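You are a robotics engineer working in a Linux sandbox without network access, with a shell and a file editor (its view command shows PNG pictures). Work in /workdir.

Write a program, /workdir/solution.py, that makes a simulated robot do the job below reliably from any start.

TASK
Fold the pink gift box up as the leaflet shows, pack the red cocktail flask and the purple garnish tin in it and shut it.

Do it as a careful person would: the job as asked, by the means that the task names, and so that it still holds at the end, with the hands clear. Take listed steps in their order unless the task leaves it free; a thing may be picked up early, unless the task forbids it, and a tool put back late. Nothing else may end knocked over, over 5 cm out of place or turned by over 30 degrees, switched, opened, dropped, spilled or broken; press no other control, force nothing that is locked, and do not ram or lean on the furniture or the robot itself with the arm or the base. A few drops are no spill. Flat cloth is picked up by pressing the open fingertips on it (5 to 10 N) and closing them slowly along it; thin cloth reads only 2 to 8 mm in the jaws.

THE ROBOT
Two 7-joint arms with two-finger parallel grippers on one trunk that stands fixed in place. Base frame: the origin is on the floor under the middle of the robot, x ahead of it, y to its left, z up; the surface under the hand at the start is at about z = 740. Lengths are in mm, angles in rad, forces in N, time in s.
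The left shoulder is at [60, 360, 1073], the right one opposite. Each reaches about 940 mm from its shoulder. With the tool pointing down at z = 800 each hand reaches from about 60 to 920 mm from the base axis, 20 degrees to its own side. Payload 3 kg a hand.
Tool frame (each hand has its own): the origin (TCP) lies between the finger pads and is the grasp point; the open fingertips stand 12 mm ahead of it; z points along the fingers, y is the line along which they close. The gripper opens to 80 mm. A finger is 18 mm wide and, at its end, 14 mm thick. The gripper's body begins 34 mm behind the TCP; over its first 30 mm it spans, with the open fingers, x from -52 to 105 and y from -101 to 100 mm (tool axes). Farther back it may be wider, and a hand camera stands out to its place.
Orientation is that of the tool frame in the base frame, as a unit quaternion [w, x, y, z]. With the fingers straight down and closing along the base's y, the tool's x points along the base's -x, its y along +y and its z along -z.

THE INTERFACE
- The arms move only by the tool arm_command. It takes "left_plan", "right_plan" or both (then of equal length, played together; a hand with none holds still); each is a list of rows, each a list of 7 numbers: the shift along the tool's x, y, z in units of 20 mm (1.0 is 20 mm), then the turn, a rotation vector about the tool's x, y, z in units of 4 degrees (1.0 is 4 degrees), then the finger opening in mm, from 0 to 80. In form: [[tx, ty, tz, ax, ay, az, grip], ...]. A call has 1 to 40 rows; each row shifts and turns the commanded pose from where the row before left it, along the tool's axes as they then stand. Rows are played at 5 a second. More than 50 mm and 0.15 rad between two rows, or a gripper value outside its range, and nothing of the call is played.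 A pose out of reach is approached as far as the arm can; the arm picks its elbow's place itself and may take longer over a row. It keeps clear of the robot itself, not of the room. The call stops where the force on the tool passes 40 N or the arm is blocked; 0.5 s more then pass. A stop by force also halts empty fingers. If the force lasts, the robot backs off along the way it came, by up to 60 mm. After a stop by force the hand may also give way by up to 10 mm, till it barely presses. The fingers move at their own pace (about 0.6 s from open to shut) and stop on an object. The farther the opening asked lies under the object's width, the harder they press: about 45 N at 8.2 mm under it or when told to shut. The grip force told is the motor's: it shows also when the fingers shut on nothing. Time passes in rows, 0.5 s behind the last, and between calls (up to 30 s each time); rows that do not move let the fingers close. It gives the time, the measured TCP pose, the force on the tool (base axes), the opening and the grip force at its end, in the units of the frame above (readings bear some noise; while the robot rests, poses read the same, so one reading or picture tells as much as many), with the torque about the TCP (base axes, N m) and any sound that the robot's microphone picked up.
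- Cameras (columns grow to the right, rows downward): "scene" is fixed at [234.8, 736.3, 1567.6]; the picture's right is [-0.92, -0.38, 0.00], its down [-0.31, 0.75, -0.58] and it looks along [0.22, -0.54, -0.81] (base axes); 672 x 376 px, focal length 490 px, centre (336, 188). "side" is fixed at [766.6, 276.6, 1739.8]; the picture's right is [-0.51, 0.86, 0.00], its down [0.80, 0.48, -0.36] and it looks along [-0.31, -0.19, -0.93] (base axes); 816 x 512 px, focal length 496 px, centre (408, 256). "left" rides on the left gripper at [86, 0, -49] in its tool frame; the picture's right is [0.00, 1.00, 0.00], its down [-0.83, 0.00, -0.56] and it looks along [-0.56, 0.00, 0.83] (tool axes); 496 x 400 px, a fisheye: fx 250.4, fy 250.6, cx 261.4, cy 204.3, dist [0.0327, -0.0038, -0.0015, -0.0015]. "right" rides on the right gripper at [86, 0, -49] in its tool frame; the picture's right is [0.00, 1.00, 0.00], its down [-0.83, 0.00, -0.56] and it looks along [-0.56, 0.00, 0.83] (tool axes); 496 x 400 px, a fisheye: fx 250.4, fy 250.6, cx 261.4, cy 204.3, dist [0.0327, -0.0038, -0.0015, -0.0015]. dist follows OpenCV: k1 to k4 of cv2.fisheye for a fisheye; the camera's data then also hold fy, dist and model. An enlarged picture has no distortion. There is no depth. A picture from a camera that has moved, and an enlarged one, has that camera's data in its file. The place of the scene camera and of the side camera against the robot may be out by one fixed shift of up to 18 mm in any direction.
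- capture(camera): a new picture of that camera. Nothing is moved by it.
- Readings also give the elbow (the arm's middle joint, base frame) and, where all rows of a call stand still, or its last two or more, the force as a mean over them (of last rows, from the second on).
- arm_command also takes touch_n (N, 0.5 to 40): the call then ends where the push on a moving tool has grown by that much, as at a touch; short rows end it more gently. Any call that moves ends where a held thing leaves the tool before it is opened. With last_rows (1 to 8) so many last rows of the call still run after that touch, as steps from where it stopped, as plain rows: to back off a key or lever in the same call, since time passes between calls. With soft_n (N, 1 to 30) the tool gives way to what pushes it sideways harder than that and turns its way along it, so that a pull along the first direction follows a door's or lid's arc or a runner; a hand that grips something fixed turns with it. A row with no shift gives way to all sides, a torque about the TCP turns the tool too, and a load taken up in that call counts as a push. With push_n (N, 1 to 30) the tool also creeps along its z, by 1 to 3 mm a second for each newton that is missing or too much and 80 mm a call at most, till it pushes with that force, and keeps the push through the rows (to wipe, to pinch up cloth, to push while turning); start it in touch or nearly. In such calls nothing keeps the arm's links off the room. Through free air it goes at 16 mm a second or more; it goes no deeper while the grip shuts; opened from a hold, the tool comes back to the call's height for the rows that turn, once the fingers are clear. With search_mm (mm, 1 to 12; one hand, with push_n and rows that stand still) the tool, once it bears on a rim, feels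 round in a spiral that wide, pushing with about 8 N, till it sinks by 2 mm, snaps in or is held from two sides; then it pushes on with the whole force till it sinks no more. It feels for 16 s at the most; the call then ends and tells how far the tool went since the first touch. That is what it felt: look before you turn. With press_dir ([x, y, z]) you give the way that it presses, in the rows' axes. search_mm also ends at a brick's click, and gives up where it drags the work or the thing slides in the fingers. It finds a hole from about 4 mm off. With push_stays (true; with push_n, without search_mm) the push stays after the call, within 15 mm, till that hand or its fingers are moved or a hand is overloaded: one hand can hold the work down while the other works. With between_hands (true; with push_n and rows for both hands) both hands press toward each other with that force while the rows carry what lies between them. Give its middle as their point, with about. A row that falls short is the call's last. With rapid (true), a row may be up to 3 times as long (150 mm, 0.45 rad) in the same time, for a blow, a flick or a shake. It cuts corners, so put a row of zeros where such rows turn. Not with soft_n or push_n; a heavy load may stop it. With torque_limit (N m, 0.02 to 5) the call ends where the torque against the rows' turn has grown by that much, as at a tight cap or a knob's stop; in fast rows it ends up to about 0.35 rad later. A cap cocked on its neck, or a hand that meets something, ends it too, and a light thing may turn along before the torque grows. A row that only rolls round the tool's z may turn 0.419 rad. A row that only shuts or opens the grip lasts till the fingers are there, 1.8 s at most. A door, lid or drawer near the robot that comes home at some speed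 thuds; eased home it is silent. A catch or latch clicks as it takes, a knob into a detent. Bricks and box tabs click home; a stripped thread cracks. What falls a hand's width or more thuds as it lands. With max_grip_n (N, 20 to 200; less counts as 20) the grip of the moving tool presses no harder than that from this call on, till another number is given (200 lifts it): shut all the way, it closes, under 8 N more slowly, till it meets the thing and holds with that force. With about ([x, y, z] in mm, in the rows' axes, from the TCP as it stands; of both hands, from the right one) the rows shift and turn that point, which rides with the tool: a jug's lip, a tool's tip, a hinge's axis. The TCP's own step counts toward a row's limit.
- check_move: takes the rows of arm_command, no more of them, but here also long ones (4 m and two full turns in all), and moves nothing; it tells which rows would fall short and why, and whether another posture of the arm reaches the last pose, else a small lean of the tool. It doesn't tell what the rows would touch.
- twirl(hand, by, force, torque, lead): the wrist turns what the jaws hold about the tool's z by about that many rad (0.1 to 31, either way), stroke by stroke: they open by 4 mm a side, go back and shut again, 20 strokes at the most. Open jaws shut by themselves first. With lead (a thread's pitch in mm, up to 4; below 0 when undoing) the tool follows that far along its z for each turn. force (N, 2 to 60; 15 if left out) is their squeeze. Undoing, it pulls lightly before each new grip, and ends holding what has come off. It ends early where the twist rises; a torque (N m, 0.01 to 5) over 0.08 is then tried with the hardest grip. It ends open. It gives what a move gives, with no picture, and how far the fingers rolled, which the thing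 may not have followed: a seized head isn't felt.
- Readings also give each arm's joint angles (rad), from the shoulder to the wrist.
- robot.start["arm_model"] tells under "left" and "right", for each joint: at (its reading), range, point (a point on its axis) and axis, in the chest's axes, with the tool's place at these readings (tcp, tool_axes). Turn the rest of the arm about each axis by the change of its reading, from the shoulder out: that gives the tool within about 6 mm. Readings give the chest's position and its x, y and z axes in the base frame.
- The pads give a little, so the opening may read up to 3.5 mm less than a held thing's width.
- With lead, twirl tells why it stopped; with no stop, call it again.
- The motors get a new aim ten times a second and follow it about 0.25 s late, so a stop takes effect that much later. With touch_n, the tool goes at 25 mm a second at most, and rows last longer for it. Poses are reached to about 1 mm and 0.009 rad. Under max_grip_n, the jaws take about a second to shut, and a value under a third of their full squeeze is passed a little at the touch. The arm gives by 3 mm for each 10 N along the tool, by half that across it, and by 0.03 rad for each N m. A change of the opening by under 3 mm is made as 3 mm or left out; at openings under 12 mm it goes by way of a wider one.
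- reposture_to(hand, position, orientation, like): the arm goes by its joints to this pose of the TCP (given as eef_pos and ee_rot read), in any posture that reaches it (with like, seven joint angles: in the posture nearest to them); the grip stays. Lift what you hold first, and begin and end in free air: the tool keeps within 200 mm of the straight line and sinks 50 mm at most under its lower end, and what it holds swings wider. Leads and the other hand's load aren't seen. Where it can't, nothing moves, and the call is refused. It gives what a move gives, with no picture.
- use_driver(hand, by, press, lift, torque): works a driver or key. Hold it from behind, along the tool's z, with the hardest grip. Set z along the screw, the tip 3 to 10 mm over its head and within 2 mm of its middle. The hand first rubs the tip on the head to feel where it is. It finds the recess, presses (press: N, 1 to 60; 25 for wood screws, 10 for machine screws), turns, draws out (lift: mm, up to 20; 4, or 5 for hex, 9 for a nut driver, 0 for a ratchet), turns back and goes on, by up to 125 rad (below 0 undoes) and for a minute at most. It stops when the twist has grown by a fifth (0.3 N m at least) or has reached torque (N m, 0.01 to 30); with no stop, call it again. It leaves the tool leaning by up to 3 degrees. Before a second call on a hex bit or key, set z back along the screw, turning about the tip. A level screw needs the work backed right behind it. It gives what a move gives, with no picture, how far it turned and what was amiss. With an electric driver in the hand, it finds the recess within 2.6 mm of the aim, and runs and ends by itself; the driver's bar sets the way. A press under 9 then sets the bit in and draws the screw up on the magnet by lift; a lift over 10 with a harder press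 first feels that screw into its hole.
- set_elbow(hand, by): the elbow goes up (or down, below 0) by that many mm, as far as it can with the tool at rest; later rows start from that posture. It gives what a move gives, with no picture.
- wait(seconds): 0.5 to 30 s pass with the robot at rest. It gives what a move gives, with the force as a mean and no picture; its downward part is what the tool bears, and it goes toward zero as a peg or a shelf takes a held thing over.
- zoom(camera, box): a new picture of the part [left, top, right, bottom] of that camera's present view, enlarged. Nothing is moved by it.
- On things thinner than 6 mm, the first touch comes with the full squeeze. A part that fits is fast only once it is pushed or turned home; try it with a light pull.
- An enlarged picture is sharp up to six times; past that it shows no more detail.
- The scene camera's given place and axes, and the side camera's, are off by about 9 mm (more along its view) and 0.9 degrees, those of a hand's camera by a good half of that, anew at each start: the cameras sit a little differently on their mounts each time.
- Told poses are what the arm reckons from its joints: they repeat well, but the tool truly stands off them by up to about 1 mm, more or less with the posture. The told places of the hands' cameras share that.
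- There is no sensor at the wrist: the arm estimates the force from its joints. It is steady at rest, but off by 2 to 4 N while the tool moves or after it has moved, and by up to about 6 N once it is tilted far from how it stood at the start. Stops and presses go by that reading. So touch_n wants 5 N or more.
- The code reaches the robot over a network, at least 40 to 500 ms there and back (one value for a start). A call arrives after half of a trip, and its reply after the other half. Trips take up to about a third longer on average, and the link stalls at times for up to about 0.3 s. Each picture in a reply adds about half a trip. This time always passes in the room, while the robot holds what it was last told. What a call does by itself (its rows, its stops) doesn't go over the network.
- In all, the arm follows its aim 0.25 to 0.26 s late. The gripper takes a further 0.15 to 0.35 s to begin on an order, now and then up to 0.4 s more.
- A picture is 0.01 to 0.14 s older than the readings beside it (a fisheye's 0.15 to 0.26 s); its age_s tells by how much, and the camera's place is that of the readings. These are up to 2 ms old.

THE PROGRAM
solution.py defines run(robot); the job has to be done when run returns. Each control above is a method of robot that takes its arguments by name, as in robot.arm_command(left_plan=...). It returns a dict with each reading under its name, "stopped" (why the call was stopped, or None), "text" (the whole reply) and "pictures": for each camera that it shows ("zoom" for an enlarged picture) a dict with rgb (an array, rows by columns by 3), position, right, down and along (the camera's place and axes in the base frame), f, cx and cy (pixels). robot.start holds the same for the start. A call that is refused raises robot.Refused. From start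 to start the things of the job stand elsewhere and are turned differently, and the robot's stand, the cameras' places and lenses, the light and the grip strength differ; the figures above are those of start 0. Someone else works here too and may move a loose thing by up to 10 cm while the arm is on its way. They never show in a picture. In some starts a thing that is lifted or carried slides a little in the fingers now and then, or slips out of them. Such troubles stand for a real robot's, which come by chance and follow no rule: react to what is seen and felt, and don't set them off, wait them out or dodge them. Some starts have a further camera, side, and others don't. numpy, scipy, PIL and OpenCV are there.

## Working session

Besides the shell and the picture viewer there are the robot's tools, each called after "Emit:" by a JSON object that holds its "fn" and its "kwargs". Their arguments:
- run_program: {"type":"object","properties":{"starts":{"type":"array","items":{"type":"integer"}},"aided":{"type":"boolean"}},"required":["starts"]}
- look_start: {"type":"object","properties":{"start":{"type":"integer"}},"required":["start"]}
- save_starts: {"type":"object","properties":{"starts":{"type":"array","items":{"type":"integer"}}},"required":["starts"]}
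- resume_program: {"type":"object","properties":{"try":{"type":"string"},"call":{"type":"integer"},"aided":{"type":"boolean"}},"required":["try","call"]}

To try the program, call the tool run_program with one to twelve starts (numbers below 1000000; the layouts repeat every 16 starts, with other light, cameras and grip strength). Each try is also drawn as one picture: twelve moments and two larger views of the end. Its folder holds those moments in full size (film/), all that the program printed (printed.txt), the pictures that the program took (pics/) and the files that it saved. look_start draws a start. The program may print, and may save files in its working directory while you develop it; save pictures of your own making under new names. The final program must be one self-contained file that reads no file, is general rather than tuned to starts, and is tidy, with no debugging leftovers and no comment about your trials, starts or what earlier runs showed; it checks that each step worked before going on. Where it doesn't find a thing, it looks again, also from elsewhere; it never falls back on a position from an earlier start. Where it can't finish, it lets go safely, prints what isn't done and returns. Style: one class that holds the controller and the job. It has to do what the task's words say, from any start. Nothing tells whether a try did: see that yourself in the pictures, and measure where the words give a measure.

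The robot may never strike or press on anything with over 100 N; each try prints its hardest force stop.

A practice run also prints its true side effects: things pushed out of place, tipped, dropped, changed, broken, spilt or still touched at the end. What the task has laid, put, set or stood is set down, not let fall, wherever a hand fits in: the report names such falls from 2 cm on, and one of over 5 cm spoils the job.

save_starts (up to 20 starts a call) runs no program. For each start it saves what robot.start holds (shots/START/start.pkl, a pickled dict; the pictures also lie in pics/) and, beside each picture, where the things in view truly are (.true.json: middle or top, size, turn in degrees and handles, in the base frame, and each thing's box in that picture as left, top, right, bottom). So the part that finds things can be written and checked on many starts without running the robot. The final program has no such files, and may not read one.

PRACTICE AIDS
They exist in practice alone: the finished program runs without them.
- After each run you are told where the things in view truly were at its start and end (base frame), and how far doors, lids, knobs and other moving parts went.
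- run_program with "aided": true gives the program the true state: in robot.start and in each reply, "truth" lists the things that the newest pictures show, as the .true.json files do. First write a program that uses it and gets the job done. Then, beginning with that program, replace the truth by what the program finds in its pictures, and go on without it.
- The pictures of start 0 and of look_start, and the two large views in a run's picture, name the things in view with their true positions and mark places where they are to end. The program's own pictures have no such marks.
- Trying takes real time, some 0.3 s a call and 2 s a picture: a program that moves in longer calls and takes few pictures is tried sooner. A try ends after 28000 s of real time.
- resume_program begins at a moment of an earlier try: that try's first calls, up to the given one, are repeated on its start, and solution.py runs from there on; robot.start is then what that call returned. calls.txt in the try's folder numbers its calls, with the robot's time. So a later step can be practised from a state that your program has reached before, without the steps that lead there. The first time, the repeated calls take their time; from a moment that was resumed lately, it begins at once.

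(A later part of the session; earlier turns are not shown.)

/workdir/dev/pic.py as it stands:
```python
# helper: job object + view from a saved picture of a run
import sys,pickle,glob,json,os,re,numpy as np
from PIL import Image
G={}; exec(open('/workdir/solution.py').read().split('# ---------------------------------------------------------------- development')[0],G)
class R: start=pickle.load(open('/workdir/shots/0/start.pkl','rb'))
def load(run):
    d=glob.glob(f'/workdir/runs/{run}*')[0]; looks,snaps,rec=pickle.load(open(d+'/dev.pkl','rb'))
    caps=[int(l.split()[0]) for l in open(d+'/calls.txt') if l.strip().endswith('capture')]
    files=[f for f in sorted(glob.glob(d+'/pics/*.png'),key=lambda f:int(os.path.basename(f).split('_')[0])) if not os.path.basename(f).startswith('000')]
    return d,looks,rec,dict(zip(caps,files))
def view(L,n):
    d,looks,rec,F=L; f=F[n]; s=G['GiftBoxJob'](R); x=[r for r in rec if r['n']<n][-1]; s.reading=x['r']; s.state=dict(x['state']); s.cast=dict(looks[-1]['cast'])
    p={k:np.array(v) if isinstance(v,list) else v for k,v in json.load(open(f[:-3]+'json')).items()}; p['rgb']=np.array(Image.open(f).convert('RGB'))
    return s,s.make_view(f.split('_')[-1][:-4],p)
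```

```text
truly, at the end (base frame, mm): pink gift box middle [550.0, 201.0, 741.0], turned -179.0 degrees; red cocktail flask middle [548.0, 221.0, 752.0], turned 90.0 degrees; pink gift box inside top [550.0, 199.0, 743.0], turned -179.0 degrees; purple garnish tin middle [548.0, 161.0, 751.0], turned 100.0 degrees; red oak chip tin middle [545.0, 670.0, 763.0], turned -90.0 degrees; pink gift box wall top middle [549.0, 279.0, 795.0], turned to 89.9 degrees (shut 90.0, open 0.0); pink gift box right front ear middle [501.0, 278.0, 768.0], turned to 89.6 degrees (shut 90.0, open 0.0); pink gift box front wall middle [549.0, 282.0, 768.0], turned to 89.5 degrees (shut 90.0, open 0.0); pink gift box inner wall middle [549.0, 275.0, 768.0], turned to 89.3 degrees (shut 90.0, open 0.0); pink gift box lid flap middle [549.0, 271.0, 771.0], turned to 87.2 degrees (shut 90.0, open 0.0); pink gift box left front ear middle [596.0, 280.0, 768.0], turned to 89.6 degrees (shut 90.0, open 0.0); blue almond dish middle [650.0, 665.0, 754.0], turned -90.0 degrees; oak smoker top middle [542.0, 763.0, 759.0], turned -90.0 degrees; pink gift box right back ear middle [504.0, 121.0, 768.0], turned to 89.5 degrees (shut 90.0, open 0.0); pink gift box lid middle [550.0, 194.0, 794.0], turned to 92.6 degrees (shut 90.0, open 0.0); pink gift box right lid wing middle [478.0, 196.0, 773.0], turned to 89.8 degrees (shut 90.0, open 0.0)
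truly, parts that move: pink gift box front wall turns from 90 (shut) to 0 (open) degrees: -0 at the start, -1.8 to 90.5 on the way, 89.5 at the end; pink gift box wall top turns from 90 (shut) to 0 (open) degrees: -0 at the start, -0.2 to 98.2 on the way, 89.9 at the end; pink gift box left front ear turns from 90 (shut) to 0 (open) degrees: -0 at the start, -0 to 139.2 on the way, 89.6 at the end; pink gift box inner wall turns from 90 (shut) to 0 (open) degrees: -0 at the start, -0.1 to 100.7 on the way, 89.3 at the end; pink gift box left side turns from 90 (shut) to 0 (open) degrees: -0 at the start, -0 to 132.1 on the way, 89.4 at the end; pink gift box right front ear turns from 90 (shut) to 0 (open) degrees: -0 at the start, -0 to 138.1 on the way, 89.6 at the end; pink gift box right side turns from 90 (shut) to 0 (open) degrees: -0 at the start, -0 to 126.6 on the way, 89.8 at the end; pink gift box lid flap turns from 90 (shut) to 0 (open) degrees: 0 at the start, 0 to 116.2 on the way, 87.2 at the end
The box is folded, packed and shut.

start 90: the program ran to its end; ended at 986 s after 552 calls; force stops 0; side effects: none; picture: runs/069_start90/film.png
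truly, at the start (base frame, mm): pink gift box middle [651.0, 149.0, 741.0], turned -165.0 degrees; red cocktail flask middle [637.0, -246.0, 749.0], turned -106.0 degrees; pink gift box inside top [651.0, 147.0, 743.0], turned -165.0 degrees; purple garnish tin middle [806.0, -267.0, 748.0], turned 112.0 degrees; pink gift box right front ear middle [524.0, 226.0, 741.0], turned to -0.0 degrees (shut 90.0, open 0.0); pink gift box front wall middle [623.0, 254.0, 741.0], turned to -0.0 degrees (shut 90.0, open 0.0); pink gift box wall top middle [615.0, 282.0, 741.0], turned to -0.0 degrees (shut 90.0, open 0.0); pink gift box right side middle [551.0, 122.0, 741.0], turned to -0.0 degrees (shut 90.0, open 0.0); pink gift box inner wall middle [607.0, 311.0, 741.0], turned to -0.0 degrees (shut 90.0, open 0.0); pink gift box left front ear middle [723.0, 280.0, 741.0], turned to -0.0 degrees (shut 90.0, open 0.0); pink gift box right back ear middle [579.0, 18.0, 741.0], turned to 0.0 degrees (shut 90.0, open 0.0); pink gift box right lid wing middle [618.0, -82.0, 741.0], turned to 0.0 degrees (shut 90.0, open 0.0); pink gift box left side middle [751.0, 176.0, 741.0], turned to -0.0 degrees (shut 90.0, open 0.0); pink gift box back wall middle [679.0, 44.0, 741.0], turned to -0.0 degrees (shut 90.0, open 0.0); pink gift box lid flap middle [731.0, -150.0, 741.0], turned to 0.0 degrees (shut 90.0, open 0.0); pink gift box lid middle [706.0, -55.0, 741.0], turned to 0.0 degrees (shut 90.0, open 0.0)
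truly, at the end (base frame, mm): pink gift box middle [544.0, 197.0, 741.0], turned -177.0 degrees; red cocktail flask middle [540.0, 217.0, 752.0], turned -87.0 degrees; pink gift box inside top [544.0, 195.0, 743.0], turned -177.0 degrees; purple garnish tin middle [544.0, 158.0, 751.0], turned 26.0 degrees; pink gift box wall top middle [539.0, 275.0, 794.0], turned to 90.8 degrees (shut 90.0, open 0.0); pink gift box right front ear middle [492.0, 273.0, 768.0], turned to 89.6 degrees (shut 90.0, open 0.0); pink gift box front wall middle [539.0, 279.0, 768.0], turned to 89.5 degrees (shut 90.0, open 0.0); pink gift box lid flap middle [540.0, 267.0, 776.0], turned to 88.4 degrees (shut 90.0, open 0.0); red oak chip tin middle [545.0, 720.0, 763.0], turned -90.0 degrees; pink gift box inner wall middle [540.0, 272.0, 768.0], turned to 88.4 degrees (shut 90.0, open 0.0); pink gift box left front ear middle [587.0, 278.0, 768.0], turned to 89.6 degrees (shut 90.0, open 0.0); pink gift box right back ear middle [501.0, 116.0, 768.0], turned to 89.5 degrees (shut 90.0, open 0.0); pink gift box lid middle [544.0, 190.0, 796.0], turned to 91.1 degrees (shut 90.0, open 0.0); pink gift box right lid wing middle [472.0, 189.0, 776.0], turned to 89.1 degrees (shut 90.0, open 0.0); pink gift box back wall middle [549.0, 114.0, 768.0], turned to 87.5 degrees (shut 90.0, open 0.0); blue almond dish middle [650.0, 715.0, 754.0], turned -90.0 degrees
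truly, parts that move: pink gift box right front ear turns from 90 (shut) to 0 (open) degrees: -0 at the start, -0 to 139 on the way, 89.6 at the end; pink gift box front wall turns from 90 (shut) to 0 (open) degrees: -0 at the start, -1.1 to 90.5 on the way, 89.5 at the end; pink gift box wall top turns from 90 (shut) to 0 (open) degrees: -0 at the start, -0.1 to 98.2 on the way, 90.8 at the end; pink gift box right side turns from 90 (shut) to 0 (open) degrees: -0 at the start, -0 to 126.5 on the way, 90.1 at the end; pink gift box inner wall turns from 90 (shut) to 0 (open) degrees: -0 at the start, -0.1 to 107.4 on the way, 88.4 at the end; pink gift box left front ear turns from 90 (shut) to 0 (open) degrees: -0 at the start, -0.1 to 140.2 on the way, 89.6 at the end; pink gift box right back ear turns from 90 (shut) to 0 (open) degrees: 0 at the start, 0 to 142.9 on the way, 89.5 at the end; pink gift box right lid wing turns from 90 (shut) to 0 (open) degrees: 0 at the start, -0.2 to 151 on the way, 89.1 at the end
The box is folded, packed and shut.

start 91: the program ran to its end; ended at 1030 s after 611 calls; force stops 0; side effects: none; picture: runs/069_start91/film.png
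truly, at the start (base frame, mm): pink gift box middle [550.0, 108.0, 741.0], turned -167.0 degrees; red cocktail flask middle [515.0, -356.0, 749.0], turned -43.0 degrees; pink gift box inside top [551.0, 107.0, 743.0], turned -167.0 degrees; purple garnish tin middle [734.0, -229.0, 748.0], turned 35.0 degrees; pink gift box lid flap middle [621.0, -193.0, 741.0], turned to 0.0 degrees (shut 90.0, open 0.0); pink gift box right lid wing middle [510.0, -122.0, 741.0], turned to 0.0 degrees (shut 90.0, open 0.0); pink gift box left side middle [651.0, 132.0, 741.0], turned to -0.0 degrees (shut 90.0, open 0.0); pink gift box left front ear middle [626.0, 237.0, 741.0], turned to -0.0 degrees (shut 90.0, open 0.0); pink gift box front wall middle [526.0, 214.0, 741.0], turned to -0.0 degrees (shut 90.0, open 0.0); pink gift box lid middle [599.0, -97.0, 741.0], turned to 0.0 degrees (shut 90.0, open 0.0); pink gift box left back ear middle [675.0, 27.0, 741.0], turned to 0.0 degrees (shut 90.0, open 0.0); pink gift box wall top middle [519.0, 243.0, 741.0], turned to -0.0 degrees (shut 90.0, open 0.0); pink gift box back wall middle [575.0, 3.0, 741.0], turned to -0.0 degrees (shut 90.0, open 0.0); leaflet middle [845.0, 341.0, 873.0], turned -90.0 degrees; pink gift box inner wall middle [512.0, 272.0, 741.0], turned to -0.0 degrees (shut 90.0, open 0.0); pink gift box right side middle [450.0, 85.0, 741.0], turned to -0.0 degrees (shut 90.0, open 0.0)
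truly, at the end (base frame, mm): pink gift box middle [507.0, 181.0, 741.0], turned -179.0 degrees; red cocktail flask middle [501.0, 203.0, 752.0], turned -89.0 degrees; pink gift box inside top [507.0, 179.0, 743.0], turned -179.0 degrees; purple garnish tin middle [507.0, 148.0, 751.0], turned -55.0 degrees; red oak chip tin middle [495.0, 620.0, 763.0], turned -90.0 degrees; blue almond dish middle [600.0, 615.0, 754.0], turned -90.0 degrees; pink gift box wall top middle [506.0, 259.0, 795.0], turned to 90.0 degrees (shut 90.0, open 0.0); oak smoker top middle [492.0, 713.0, 759.0], turned -90.0 degrees; pink gift box right front ear middle [459.0, 259.0, 768.0], turned to 89.6 degrees (shut 90.0, open 0.0); pink gift box front wall middle [506.0, 262.0, 768.0], turned to 89.5 degrees (shut 90.0, open 0.0); small whisky glass middle [600.0, 697.0, 780.0], turned -90.0 degrees; pink gift box lid flap middle [507.0, 251.0, 776.0], turned to 88.4 degrees (shut 90.0, open 0.0); pink gift box inner wall middle [506.0, 255.0, 768.0], turned to 89.2 degrees (shut 90.0, open 0.0); pink gift box left front ear middle [554.0, 260.0, 768.0], turned to 89.6 degrees (shut 90.0, open 0.0); pink gift box right back ear middle [461.0, 102.0, 768.0], turned to 89.5 degrees (shut 90.0, open 0.0); pink gift box back wall middle [508.0, 98.0, 768.0], turned to 87.6 degrees (shut 90.0, open 0.0)
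truly, parts that move: pink gift box lid flap turns from 90 (shut) to 0 (open) degrees: 0 at the start, 0 to 117.5 on the way, 88.4 at the end; pink gift box right lid wing turns from 90 (shut) to 0 (open) degrees: 0 at the start, -0.2 to 153.6 on the way, 91.8 at the end; pink gift box left side turns from 90 (shut) to 0 (open) degrees: -0 at the start, -0 to 131.2 on the way, 89.2 at the end; pink gift box left front ear turns from 90 (shut) to 0 (open) degrees: -0 at the start, -0 to 140.1 on the way, 89.6 at the end; pink gift box front wall turns from 90 (shut) to 0 (open) degrees: -0 at the start, -1.7 to 90.5 on the way, 89.5 at the end; pink gift box lid turns from 90 (shut) to 0 (open) degrees: 0 at the start, -1.1 to 91.2 on the way, 91.2 at the end; pink gift box left back ear turns from 90 (shut) to 0 (open) degrees: 0 at the start, 0 to 141.4 on the way, 89.4 at the end; pink gift box wall top turns from 90 (shut) to 0 (open) degrees: -0 at the start, -0.3 to 97.9 on the way, 90 at the end
fold in a wing: the box does not look as it should
The box is folded, packed and shut.

start 92: the program ran to its end; ended at 821 s after 450 calls; force stops 1, the hardest at 40 N; side effects: none; picture: runs/069_start92/film.png
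truly, at the start (base frame, mm): pink gift box middle [540.0, 20.0, 741.0], turned -161.0 degrees; red cocktail flask middle [736.0, -340.0, 749.0], turned 154.0 degrees; pink gift box inside top [541.0, 19.0, 743.0], turned -161.0 degrees; purple garnish tin middle [437.0, -267.0, 748.0], turned 166.0 degrees; pink gift box left front ear middle [602.0, 156.0, 741.0], turned to -0.0 degrees (shut 90.0, open 0.0); leaflet middle [781.0, 319.0, 873.0], turned -86.0 degrees; pink gift box left side middle [638.0, 54.0, 741.0], turned to -0.0 degrees (shut 90.0, open 0.0); pink gift box front wall middle [505.0, 122.0, 741.0], turned to -0.0 degrees (shut 90.0, open 0.0); pink gift box wall top middle [495.0, 151.0, 741.0], turned to -0.0 degrees (shut 90.0, open 0.0); pink gift box inner wall middle [485.0, 178.0, 741.0], turned to -0.0 degrees (shut 90.0, open 0.0); pink gift box left back ear middle [673.0, -47.0, 741.0], turned to 0.0 degrees (shut 90.0, open 0.0); pink gift box back wall middle [576.0, -82.0, 741.0], turned to -0.0 degrees (shut 90.0, open 0.0); pink gift box right lid wing middle [524.0, -213.0, 741.0], turned to 0.0 degrees (shut 90.0, open 0.0); pink gift box right front ear middle [408.0, 88.0, 741.0], turned to -0.0 degrees (shut 90.0, open 0.0); pink gift box right side middle [443.0, -14.0, 741.0], turned to -0.0 degrees (shut 90.0, open 0.0); pink gift box lid flap middle [643.0, -272.0, 741.0], turned to 0.0 degrees (shut 90.0, open 0.0)
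truly, at the end (base frame, mm): pink gift box middle [453.0, 132.0, 793.0], turned -180.0 degrees; red cocktail flask middle [736.0, -340.0, 749.0], turned 154.0 degrees; pink gift box inside top [453.0, 130.0, 794.0], turned -180.0 degrees; purple garnish tin middle [437.0, -267.0, 748.0], turned 166.0 degrees; pink gift box lid flap middle [453.0, -153.0, 780.0], turned to 23.7 degrees (shut 90.0, open 0.0); red oak chip tin middle [445.0, 620.0, 763.0], turned -90.0 degrees; pink gift box lid middle [453.0, -60.0, 755.0], turned to 9.8 degrees (shut 90.0, open 0.0); pink gift box right lid wing middle [361.0, -63.0, 755.0], turned to 0.0 degrees (shut 90.0, open 0.0); pink gift box left lid wing middle [546.0, -63.0, 755.0], turned to 0.7 degrees (shut 90.0, open 0.0); blue almond dish middle [550.0, 615.0, 754.0], turned -90.0 degrees; small whisky glass middle [550.0, 697.0, 780.0], turned -90.0 degrees; oak smoker top middle [442.0, 713.0, 759.0], turned -90.0 degrees; pink gift box right back ear middle [406.0, 53.0, 763.0], turned to 86.4 degrees (shut 90.0, open 0.0); pink gift box left back ear middle [501.0, 53.0, 763.0], turned to 85.3 degrees (shut 90.0, open 0.0); pink gift box wall top middle [453.0, 159.0, 884.0], turned to 88.8 degrees (shut 90.0, open 0.0); pink gift box front wall middle [453.0, 178.0, 866.0], turned to 89.5 degrees (shut 90.0, open 0.0)
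truly, parts that move: pink gift box left front ear turns from 90 (shut) to 0 (open) degrees: -0 at the start, -0 to 139 on the way, 89.6 at the end; pink gift box left side turns from 90 (shut) to 0 (open) degrees: -0 at the start, -0 to 133.6 on the way, 89.1 at the end; pink gift box front wall turns from 90 (shut) to 0 (open) degrees: -0 at the start, -1.2 to 90.5 on the way, 89.5 at the end; pink gift box wall top turns from 90 (shut) to 0 (open) degrees: -0 at the start, -0.2 to 97.8 on the way, 88.8 at the end; pink gift box inner wall turns from 90 (shut) to 0 (open) degrees: -0 at the start, -0.1 to 100.7 on the way, 90.4 at the end; pink gift box left back ear turns from 90 (shut) to 0 (open) degrees: 0 at the start, -0.1 to 141 on the way, 85.3 at the end; pink gift box back wall turns from 90 (shut) to 0 (open) degrees: -0 at the start, -2 to 90.2 on the way, 39.5 at the end; pink gift box right lid wing turns from 90 (shut) to 0 (open) degrees: 0 at the start, 0 to 0 on the way, 0 at the end
raise the back wall: stopped in row 20 (right hand): the force on the tool passed its limit at 40 N (the readings are from after the stop); the commanded pose is now the measured one
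fold in a wing: the box does not look as it should
fold in a wing: the box does not look as it should
fold in a wing: the box does not look as it should
fold in a wing: the box does not look as it should
Stopped: could not fold in a wing. Not done: the back wall and the lid, packing, shutting the box.

start 93: the program ran to its end; ended at 1013 s after 608 calls; force stops 0; side effects: none; picture: runs/069_start93/film.png
truly, at the start (base frame, mm): pink gift box middle [521.0, 226.0, 741.0], turned 153.0 degrees; red cocktail flask middle [493.0, -211.0, 749.0], turned -21.0 degrees; pink gift box inside top [520.0, 224.0, 743.0], turned 153.0 degrees; purple garnish tin middle [743.0, -183.0, 748.0], turned -46.0 degrees; pink gift box wall top middle [583.0, 349.0, 741.0], turned to -0.0 degrees (shut 90.0, open 0.0); pink gift box inner wall middle [596.0, 376.0, 741.0], turned to -0.0 degrees (shut 90.0, open 0.0); pink gift box front wall middle [570.0, 323.0, 741.0], turned to -0.0 degrees (shut 90.0, open 0.0); pink gift box right front ear middle [477.0, 368.0, 741.0], turned to -0.0 degrees (shut 90.0, open 0.0); leaflet middle [786.0, 434.0, 873.0], turned -86.0 degrees; pink gift box left lid wing middle [508.0, -8.0, 741.0], turned to 0.0 degrees (shut 90.0, open 0.0); pink gift box left front ear middle [661.0, 276.0, 741.0], turned to -0.0 degrees (shut 90.0, open 0.0); pink gift box right side middle [429.0, 272.0, 741.0], turned to -0.0 degrees (shut 90.0, open 0.0); pink gift box lid flap middle [383.0, -51.0, 741.0], turned to 0.0 degrees (shut 90.0, open 0.0); pink gift box left side middle [614.0, 180.0, 741.0], turned to -0.0 degrees (shut 90.0, open 0.0); pink gift box lid middle [427.0, 37.0, 741.0], turned to 0.0 degrees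 (shut 90.0, open 0.0); pink gift box left back ear middle [565.0, 83.0, 741.0], turned to 0.0 degrees (shut 90.0, open 0.0)
truly, at the end (base frame, mm): pink gift box middle [444.0, 165.0, 741.0], turned -179.0 degrees; red cocktail flask middle [439.0, 186.0, 752.0], turned -89.0 degrees; pink gift box inside top [444.0, 163.0, 743.0], turned -179.0 degrees; purple garnish tin middle [443.0, 124.0, 751.0], turned -135.0 degrees; red oak chip tin middle [445.0, 720.0, 763.0], turned -90.0 degrees; pink gift box wall top middle [443.0, 243.0, 794.0], turned to 91.8 degrees (shut 90.0, open 0.0); blue almond dish middle [550.0, 715.0, 754.0], turned -90.0 degrees; pink gift box back wall middle [446.0, 82.0, 768.0], turned to 87.7 degrees (shut 90.0, open 0.0); pink gift box front wall middle [443.0, 247.0, 768.0], turned to 89.5 degrees (shut 90.0, open 0.0); pink gift box left front ear middle [490.0, 244.0, 768.0], turned to 89.6 degrees (shut 90.0, open 0.0); pink gift box right back ear middle [398.0, 86.0, 768.0], turned to 89.5 degrees (shut 90.0, open 0.0); pink gift box inner wall middle [443.0, 240.0, 768.0], turned to 87.4 degrees (shut 90.0, open 0.0); pink gift box lid flap middle [443.0, 235.0, 771.0], turned to 86.7 degrees (shut 90.0, open 0.0); pink gift box left back ear middle [493.0, 87.0, 768.0], turned to 89.5 degrees (shut 90.0, open 0.0); pink gift box right front ear middle [395.0, 242.0, 768.0], turned to 89.6 degrees (shut 90.0, open 0.0); leaflet middle [786.0, 434.0, 873.0], turned -86.0 degrees
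truly, parts that move: pink gift box wall top turns from 90 (shut) to 0 (open) degrees: -0 at the start, -0.1 to 97.9 on the way, 91.8 at the end; pink gift box inner wall turns from 90 (shut) to 0 (open) degrees: -0 at the start, -0.1 to 104 on the way, 87.4 at the end; pink gift box front wall turns from 90 (shut) to 0 (open) degrees: -0 at the start, -1 to 90.5 on the way, 89.5 at the end; pink gift box right front ear turns from 90 (shut) to 0 (open) degrees: -0 at the start, -0 to 139.9 on the way, 89.6 at the end; pink gift box left lid wing turns from 90 (shut) to 0 (open) degrees: 0 at the start, 0 to 154.1 on the way, 91.8 at the end; pink gift box left front ear turns from 90 (shut) to 0 (open) degrees: -0 at the start, -0 to 139.8 on the way, 89.6 at the end; pink gift box right side turns from 90 (shut) to 0 (open) degrees: -0 at the start, -0 to 126.7 on the way, 89.7 at the end; pink gift box lid flap turns from 90 (shut) to 0 (open) degrees: 0 at the start, 0 to 116.3 on the way, 86.7 at the end
The box is folded, packed and shut.

start 94: the program ran to its end; ended at 1102 s after 549 calls; force stops 0; side effects: none; picture: runs/069_start94/film.png
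truly, at the start (base frame, mm): pink gift box middle [606.0, 106.0, 741.0], turned 161.0 degrees; red cocktail flask middle [597.0, -326.0, 749.0], turned 54.0 degrees; pink gift box inside top [606.0, 105.0, 743.0], turned 161.0 degrees; purple garnish tin middle [832.0, -370.0, 748.0], turned 38.0 degrees; pink gift box right back ear middle [474.0, 37.0, 741.0], turned to 0.0 degrees (shut 90.0, open 0.0); pink gift box right side middle [508.0, 139.0, 741.0], turned to -0.0 degrees (shut 90.0, open 0.0); pink gift box back wall middle [571.0, 4.0, 741.0], turned to -0.0 degrees (shut 90.0, open 0.0); pink gift box right lid wing middle [450.0, -68.0, 741.0], turned to 0.0 degrees (shut 90.0, open 0.0); pink gift box lid middle [538.0, -94.0, 741.0], turned to 0.0 degrees (shut 90.0, open 0.0); pink gift box right front ear middle [543.0, 241.0, 741.0], turned to -0.0 degrees (shut 90.0, open 0.0); pink gift box left back ear middle [669.0, -29.0, 741.0], turned to 0.0 degrees (shut 90.0, open 0.0); pink gift box front wall middle [641.0, 209.0, 741.0], turned to -0.0 degrees (shut 90.0, open 0.0); pink gift box left side middle [704.0, 73.0, 741.0], turned to -0.0 degrees (shut 90.0, open 0.0); pink gift box left lid wing middle [625.0, -127.0, 741.0], turned to 0.0 degrees (shut 90.0, open 0.0); pink gift box lid flap middle [507.0, -187.0, 741.0], turned to 0.0 degrees (shut 90.0, open 0.0); pink gift box wall top middle [650.0, 237.0, 741.0], turned to -0.0 degrees (shut 90.0, open 0.0)
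truly, at the end (base frame, mm): pink gift box middle [542.0, 197.0, 741.0], turned -179.0 degrees; red cocktail flask middle [540.0, 217.0, 752.0], turned 90.0 degrees; pink gift box inside top [542.0, 195.0, 743.0], turned -179.0 degrees; purple garnish tin middle [543.0, 158.0, 751.0], turned -51.0 degrees; red oak chip tin middle [545.0, 620.0, 763.0], turned -90.0 degrees; pink gift box wall top middle [541.0, 275.0, 795.0], turned to 89.1 degrees (shut 90.0, open 0.0); pink gift box right front ear middle [494.0, 274.0, 768.0], turned to 89.6 degrees (shut 90.0, open 0.0); pink gift box front wall middle [541.0, 278.0, 768.0], turned to 89.5 degrees (shut 90.0, open 0.0); pink gift box lid flap middle [541.0, 267.0, 774.0], turned to 87.9 degrees (shut 90.0, open 0.0); pink gift box inner wall middle [541.0, 271.0, 768.0], turned to 90.1 degrees (shut 90.0, open 0.0); blue almond dish middle [650.0, 615.0, 754.0], turned -90.0 degrees; pink gift box left front ear middle [589.0, 276.0, 768.0], turned to 89.6 degrees (shut 90.0, open 0.0); small whisky glass middle [650.0, 697.0, 780.0], turned -90.0 degrees; pink gift box right back ear middle [496.0, 118.0, 768.0], turned to 89.5 degrees (shut 90.0, open 0.0); pink gift box lid middle [542.0, 189.0, 795.0], turned to 91.8 degrees (shut 90.0, open 0.0); pink gift box back wall middle [543.0, 114.0, 768.0], turned to 87.6 degrees (shut 90.0, open 0.0)
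truly, parts that move: pink gift box right back ear turns from 90 (shut) to 0 (open) degrees: 0 at the start, 0 to 144.5 on the way, 89.5 at the end; pink gift box right side turns from 90 (shut) to 0 (open) degrees: -0 at the start, -0 to 127.2 on the way, 89.8 at the end; pink gift box back wall turns from 90 (shut) to 0 (open) degrees: -0 at the start, -2.2 to 90.5 on the way, 87.6 at the end; pink gift box right lid wing turns from 90 (shut) to 0 (open) degrees: 0 at the start, -0.1 to 153.9 on the way, 89.5 at the end; pink gift box lid turns from 90 (shut) to 0 (open) degrees: 0 at the start, -1 to 91.8 on the way, 91.8 at the end; pink gift box right front ear turns from 90 (shut) to 0 (open) degrees: -0 at the start, -0 to 136.5 on the way, 89.6 at the end; pink gift box left back ear turns from 90 (shut) to 0 (open) degrees: 0 at the start, -0.2 to 141.2 on the way, 89.4 at the end; pink gift box front wall turns from 90 (shut) to 0 (open) degrees: -0 at the start, -1.3 to 90.5 on the way, 89.5 at the end
The box is folded, packed and shut.

start 95: the program ran to its end; ended at 815 s after 467 calls; force stops 0; side effects: none; picture: runs/069_start95/film.png
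truly, at the start (base frame, mm): pink gift box middle [686.0, 156.0, 741.0], turned 12.0 degrees; red cocktail flask middle [829.0, -237.0, 749.0], turned 148.0 degrees; pink gift box inside top [686.0, 158.0, 743.0], turned 12.0 degrees; purple garnish tin middle [604.0, -243.0, 748.0], turned -164.0 degrees; pink gift box back wall middle [665.0, 263.0, 741.0], turned to -0.0 degrees (shut 90.0, open 0.0); pink gift box left back ear middle [564.0, 241.0, 741.0], turned to 0.0 degrees (shut 90.0, open 0.0); pink gift box lid middle [644.0, 363.0, 741.0], turned to 0.0 degrees (shut 90.0, open 0.0); pink gift box right back ear middle [766.0, 282.0, 741.0], turned to 0.0 degrees (shut 90.0, open 0.0); pink gift box left side middle [585.0, 136.0, 741.0], turned to -0.0 degrees (shut 90.0, open 0.0); pink gift box left lid wing middle [553.0, 348.0, 741.0], turned to 0.0 degrees (shut 90.0, open 0.0); pink gift box right lid wing middle [734.0, 385.0, 741.0], turned to 0.0 degrees (shut 90.0, open 0.0); pink gift box right side middle [788.0, 177.0, 741.0], turned to -0.0 degrees (shut 90.0, open 0.0); pink gift box lid flap middle [625.0, 460.0, 741.0], turned to 0.0 degrees (shut 90.0, open 0.0); pink gift box front wall middle [708.0, 50.0, 741.0], turned to -0.0 degrees (shut 90.0, open 0.0); pink gift box left front ear middle [607.0, 31.0, 741.0], turned to -0.0 degrees (shut 90.0, open 0.0); leaflet middle [942.0, 326.0, 873.0], turned -87.0 degrees
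truly, at the end (base frame, mm): pink gift box middle [600.0, 152.0, 741.0], turned 180.0 degrees; red cocktail flask middle [794.0, -240.0, 749.0], turned 148.0 degrees; pink gift box inside top [600.0, 150.0, 743.0], turned 180.0 degrees; purple garnish tin middle [604.0, -243.0, 748.0], turned -164.0 degrees; pink gift box lid flap middle [599.0, -100.0, 893.0], turned to 0.0 degrees (shut 90.0, open 0.0); pink gift box right lid wing middle [507.0, -30.0, 828.0], turned to 0.1 degrees (shut 90.0, open 0.0); pink gift box lid middle [600.0, -28.0, 826.0], turned to 4.4 degrees (shut 90.0, open 0.0); red oak chip tin middle [595.0, 620.0, 763.0], turned -90.0 degrees; pink gift box left lid wing middle [692.0, -30.0, 828.0], turned to 0.1 degrees (shut 90.0, open 0.0); pink gift box right back ear middle [553.0, 72.0, 768.0], turned to 85.9 degrees (shut 90.0, open 0.0); oak smoker top middle [592.0, 713.0, 759.0], turned -90.0 degrees; pink gift box back wall middle [600.0, 49.0, 758.0], turned to 38.2 degrees (shut 90.0, open 0.0); pink gift box wall top middle [600.0, 230.0, 795.0], turned to 80.6 degrees (shut 90.0, open 0.0); blue almond dish middle [700.0, 615.0, 754.0], turned -90.0 degrees; pink gift box right front ear middle [553.0, 231.0, 768.0], turned to 89.6 degrees (shut 90.0, open 0.0); pink gift box front wall middle [600.0, 234.0, 768.0], turned to 89.6 degrees (shut 90.0, open 0.0)
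truly, parts that move: pink gift box back wall turns from 90 (shut) to 0 (open) degrees: -0 at the start, -2.2 to 88.3 on the way, 38.2 at the end; pink gift box left back ear turns from 90 (shut) to 0 (open) degrees: 0 at the start, 0 to 141.5 on the way, 84.5 at the end; pink gift box lid turns from 90 (shut) to 0 (open) degrees: 0 at the start, -1 to 6.2 on the way, 4.4 at the end; pink gift box right back ear turns from 90 (shut) to 0 (open) degrees: 0 at the start, 0 to 137.8 on the way, 85.9 at the end; pink gift box left side turns from 90 (shut) to 0 (open) degrees: -0 at the start, -0 to 126.7 on the way, 88.7 at the end; pink gift box left lid wing turns from 90 (shut) to 0 (open) degrees: 0 at the start, 0 to 0.1 on the way, 0.1 at the end; pink gift box right lid wing turns from 90 (shut) to 0 (open) degrees: 0 at the start, 0 to 0.2 on the way, 0.1 at the end; pink gift box right side turns from 90 (shut) to 0 (open) degrees: -0 at the start, -0 to 131.5 on the way, 89.8 at the end
fold in a wing: the box does not look as it should
fold in a wing: the box does not look as it should
fold in a wing: the box does not look as it should
fold in a wing: the box does not look as it should
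Stopped: could not fold in a wing. Not done: the back wall and the lid, packing, shutting the box.
```

```bash
cd /workdir && cp solution.py keep/solution_069.py && cp -r src keep/src_069; cat dev/rebuild.py; cat dev/relook.py | head -60; cat dev/refit.py | head -60; tail -75 runs/069_start95/calls.txt | cut -c1-170
```

```text
# rebuild.py RUN call : controller state of a clean run at the look after raise_front (capture call number) -> /tmp/snap_RUN.pkl
import sys,pickle,glob,json,os,numpy as np
sys.path.insert(0,'/workdir/dev')
from PIL import Image
from pic import G,R
d=glob.glob(f'/workdir/runs/{sys.argv[1]}*')[0]; N=int(sys.argv[2])
caps=[int(l.split()[0]) for l in open(d+'/calls.txt') if l.strip().endswith('capture')]
files=[f for f in sorted(glob.glob(d+'/pics/*.png'),key=lambda f:int(os.path.basename(f).split('_')[0])) if not os.path.basename(f).startswith('000')]
F=dict(zip(caps,files)); s=G['GiftBoxJob'](R)
def pic(f):
    p={k:np.array(v) if isinstance(v,list) else v for k,v in json.load(open(f[:-3]+'json')).items()}; p['rgb']=np.array(Image.open(f).convert('RGB')); return p
def tool(p):
    A=np.column_stack([p[k] for k in('right','down','along')])@np.array([[0,1,0],[-.83,0,-.56],[-.56,0,.83]]); U,_,V=np.linalg.svd(A); A=U@V
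    return p['position']-A@[86,0,-49],A
def view(f,other):
    s.pose=lambda h: other; return s.make_view(f.split('_')[-1][:-4],pic(f))
V=[view(f,tool(pic(files[i^1]))) for i,f in enumerate(files[:10])]
loose={'x':20.,'y':20.,'yaw':5.,**G['MOUNT']}
st=s.refine(V[2:],s.search_table(V[:2],s.state),loose,(20,14,9,5,3,3))[0]; s.state=st
s.edge,s.table_end=s.find_table(V[:6]); s.things={n:f for n in G['THINGS'] if (f:=s.find_thing(V[:6],n))}; s.choose_station()
st={**st,'x':s.station[0],'y':s.station[1],'yaw':90.,'side+':90.,'side-':76.,'front':50.,**{G['part'](k,v):82. for k in('front ear','back ear') for v in(1,-1)}}
s.state=st; other=s.astride(-56,180,90,38,-20); v=view(F[N],other)
st=s.slide([v],st)
for _ in range(2): st=s.fit([v],st,('front',))
s.state=st; print(F[N],{k:round(float(x),1) for k,x in st.items()},s.station)
pickle.dump(dict(state=st,cast=s.cast,edge=s.edge,table_end=s.table_end,station=s.station,things=s.things,holder='right',pinching=True,opening={'left':80.,'right':0.},n=N),open(f'/workdir/keep/snap_{sys.argv[1]}.pkl','wb'))
# relook.py RUN n... : refit the looks with these call numbers offline; overlay in /tmp/look.png.  load(run) gives (look, pictures) pairs
import sys,pickle,glob,json,os,numpy as np,cv2
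from PIL import Image
np.set_printoptions(precision=1,suppress=True,linewidth=200)
G={}; exec(open('/workdir/solution.py').read().split('# ---------------------------------------------------------------- development')[0],G)
class R: start=pickle.load(open('/workdir/shots/0/start.pkl','rb'))
def load(run):
    d=glob.glob(f'/workdir/runs/{run}*')[0]; looks,snaps,rec=pickle.load(open(d+'/dev.pkl','rb'))
    P=[(f,json.load(open(f))) for f in sorted(glob.glob(d+'/pics/*.json')) if 'true' not in f and not os.path.basename(f).startswith('000')]
    for l in looks:
        pics=[]
        for n,h in l['n']:
            last=[r for r in rec if r['n']<n]
            if not last: break
            r=last[-1]['r']; from scipy.spatial.transform import Rotation as Rot
            q=r[h+'_ee_rot']; c=np.array(r[h+'_eef_pos'])+Rot.from_quat([*q[1:],q[0]]).as_matrix()@[86,0,-49]
            C=[(np.linalg.norm(c-j['position']),f,j) for f,j in P if f.endswith(h+'.json')]
            l['reading']=r; pics.append((n,h,[x for x in C if x[0]<14]))
        l['cands']=pics
    # file numbers rise with the call numbers: take the candidate whose offset is nearest the previous one
    off=None; out=[]
    for l in looks:
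        pics=[]
        for n,h,C in l['cands']:
            if not C: continue
            num=lambda x:int(os.path.basename(x[1]).split('_')[0])
            x=min(C,key=lambda x:abs(num(x)-n-(off or 0))); off=num(x)-n
            pics.append((h,{**{k:np.array(v) if isinstance(v,list) else v for k,v in x[2].items()},'file':x[1][:-4]+'png'}))
        if len(pics)==len(l['n']): out.append((l,pics))
    return out
def views(s,l,pics):
    s.cast=dict(l['cast']); s.state=dict(l['prior']); s.reading=l['reading']
    return [s.make_view(h,{**p,'rgb':np.array(Image.open(p['file']).convert('RGB'))}) for h,p in pics]
def draw(s,v,states):
    im=cv2.resize(np.ascontiguousarray(v['rgb'][...,::-1]),None,fx=1.3,fy=1.3)
    for st,c in zip(states,((0,255,0),(255,255,0),(0,0,255))):
        if st:
            px=s.project(v,s.outline(st),st); seen=s.visible_edges(v,st)[0]
            for p in px[seen]: cv2.circle(im,tuple(np.rint(p*1.3).astype(int).tolist()),1,c,-1)
    return im
if __name__=='__main__':
    s=G['GiftBoxJob'](R); ims=[]
    for l,pics in load(sys.argv[1]):
        if str(l['n'][-1][0]) in sys.argv[2:]:
            V=views(s,l,pics); r=s.fit(V,l['prior'],l['panels']); t=l['truth']
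            f=lambda st:st and ' '.join(f'{k}={st[k]:.1f}' for k in [*G['POSE'],*l['panels']] if k in st)
            print(l['n'],l['who'],os.path.basename(pics[0][1]['file']),'prior',f(l['prior']),'| was',f(l['result']),'| now',f(r),'| true',f(t))
            ims+=[draw(s,v,[l['prior'],r]) for v in V]
    cv2.imwrite('/tmp/look.png',np.hstack(ims[:3]))
# refit.py RUN... : refit all stored looks, list where the new fit is poor or differs
import sys; sys.path.insert(0,'/workdir/dev')
from relook import *
from collections import defaultdict
class J(G['GiftBoxJob']):
    def refine(s,*a,**k):
        r=super().refine(*a,**k); s.q=r[2:]; return r
s=J(R); S=defaultdict(list)
def err(st,t,P): return np.r_[st['x']-t['x'],st['y']-t['y'],(st['yaw']-t['yaw']+180)%360-180,max([abs(st[p]-t[p]) for p in P if p in t] or [0])]
for run in sys.argv[1:]:
    for l,pics in load(run):
        t=l['truth']
        if not t or l['who']=='find_box': continue
        r=s.fit(views(s,l,pics),l['prior'],l['panels']); e=r and [err(r,t,l['panels'])]; e0=l['result'] and [err(l['result'],t,l['panels'])]
        if not r or np.abs(e[0][:2]).max()>5 or abs(e[0][2])>1.5 or s.q[1]<.76 or s.q[0]<50: print(run,l['n'],l['who'],s.q[0],round(s.q[1],2),e,'was',e0)
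        if r and e0: S[l['who'],l['n'][0][1][0]].append([*s.q,*np.abs(e[0]),*np.abs(e0[0])])
for k,v in S.items():
    v=np.array(v); print(f'{str(k):26}',len(v),'min n',int(v[:,0].min()),'share %.2f'%v[:,1].min(),'max',v[:,2:6].max(0),'was',v[:,6:].max(0))
393 697.7 s capture
394 702.2 s arm_command
395 703.1 s arm_command
396 704.7 s arm_command
397 706.1 s arm_command
398 707.7 s reposture_to
399 708.0 s capture
400 708.8 s check_move
401 711.0 s arm_command
402 711.2 s check_move
403 715.2 s arm_command
404 717.0 s arm_command
405 717.2 s capture
406 717.5 s capture
407 723.9 s reposture_to
408 724.1 s check_move
409 728.3 s arm_command
410 728.5 s check_move
411 730.6 s arm_command
412 730.8 s capture
413 731.3 s capture
414 732.8 s reposture_to
415 733.0 s check_move
416 736.1 s arm_command
417 736.4 s capture
418 737.8 s arm_command
419 739.4 s arm_command
420 740.5 s arm_command
421 741.7 s arm_command
422 742.0 s capture
423 746.5 s arm_command
424 747.4 s arm_command
425 749.1 s arm_command
426 750.6 s arm_command
427 752.3 s reposture_to
428 752.5 s capture
429 753.3 s check_move
430 755.5 s arm_command
431 755.7 s check_move
432 759.6 s arm_command
433 761.4 s arm_command
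434 761.6 s capture
435 762.1 s capture
436 768.2 s reposture_to
437 768.4 s check_move
438 772.6 s arm_command
439 772.8 s check_move
440 774.9 s arm_command
441 775.1 s capture
442 775.6 s capture
443 777.1 s reposture_to
444 777.3 s check_move
445 780.5 s arm_command
446 780.7 s capture
447 782.2 s arm_command
448 783.8 s arm_command
449 784.9 s arm_command
450 786.0 s arm_command
451 786.2 s capture
452 790.8 s arm_command
453 791.7 s arm_command
454 793.3 s arm_command
455 794.6 s arm_command
456 796.3 s reposture_to
457 796.5 s capture
458 797.3 s check_move
459 799.4 s arm_command
460 799.7 s check_move
461 803.6 s arm_command
462 805.3 s arm_command
463 805.5 s capture
464 805.9 s capture
465 812.2 s reposture_to
466 812.4 s check_move
467 814.5 s arm_command
```

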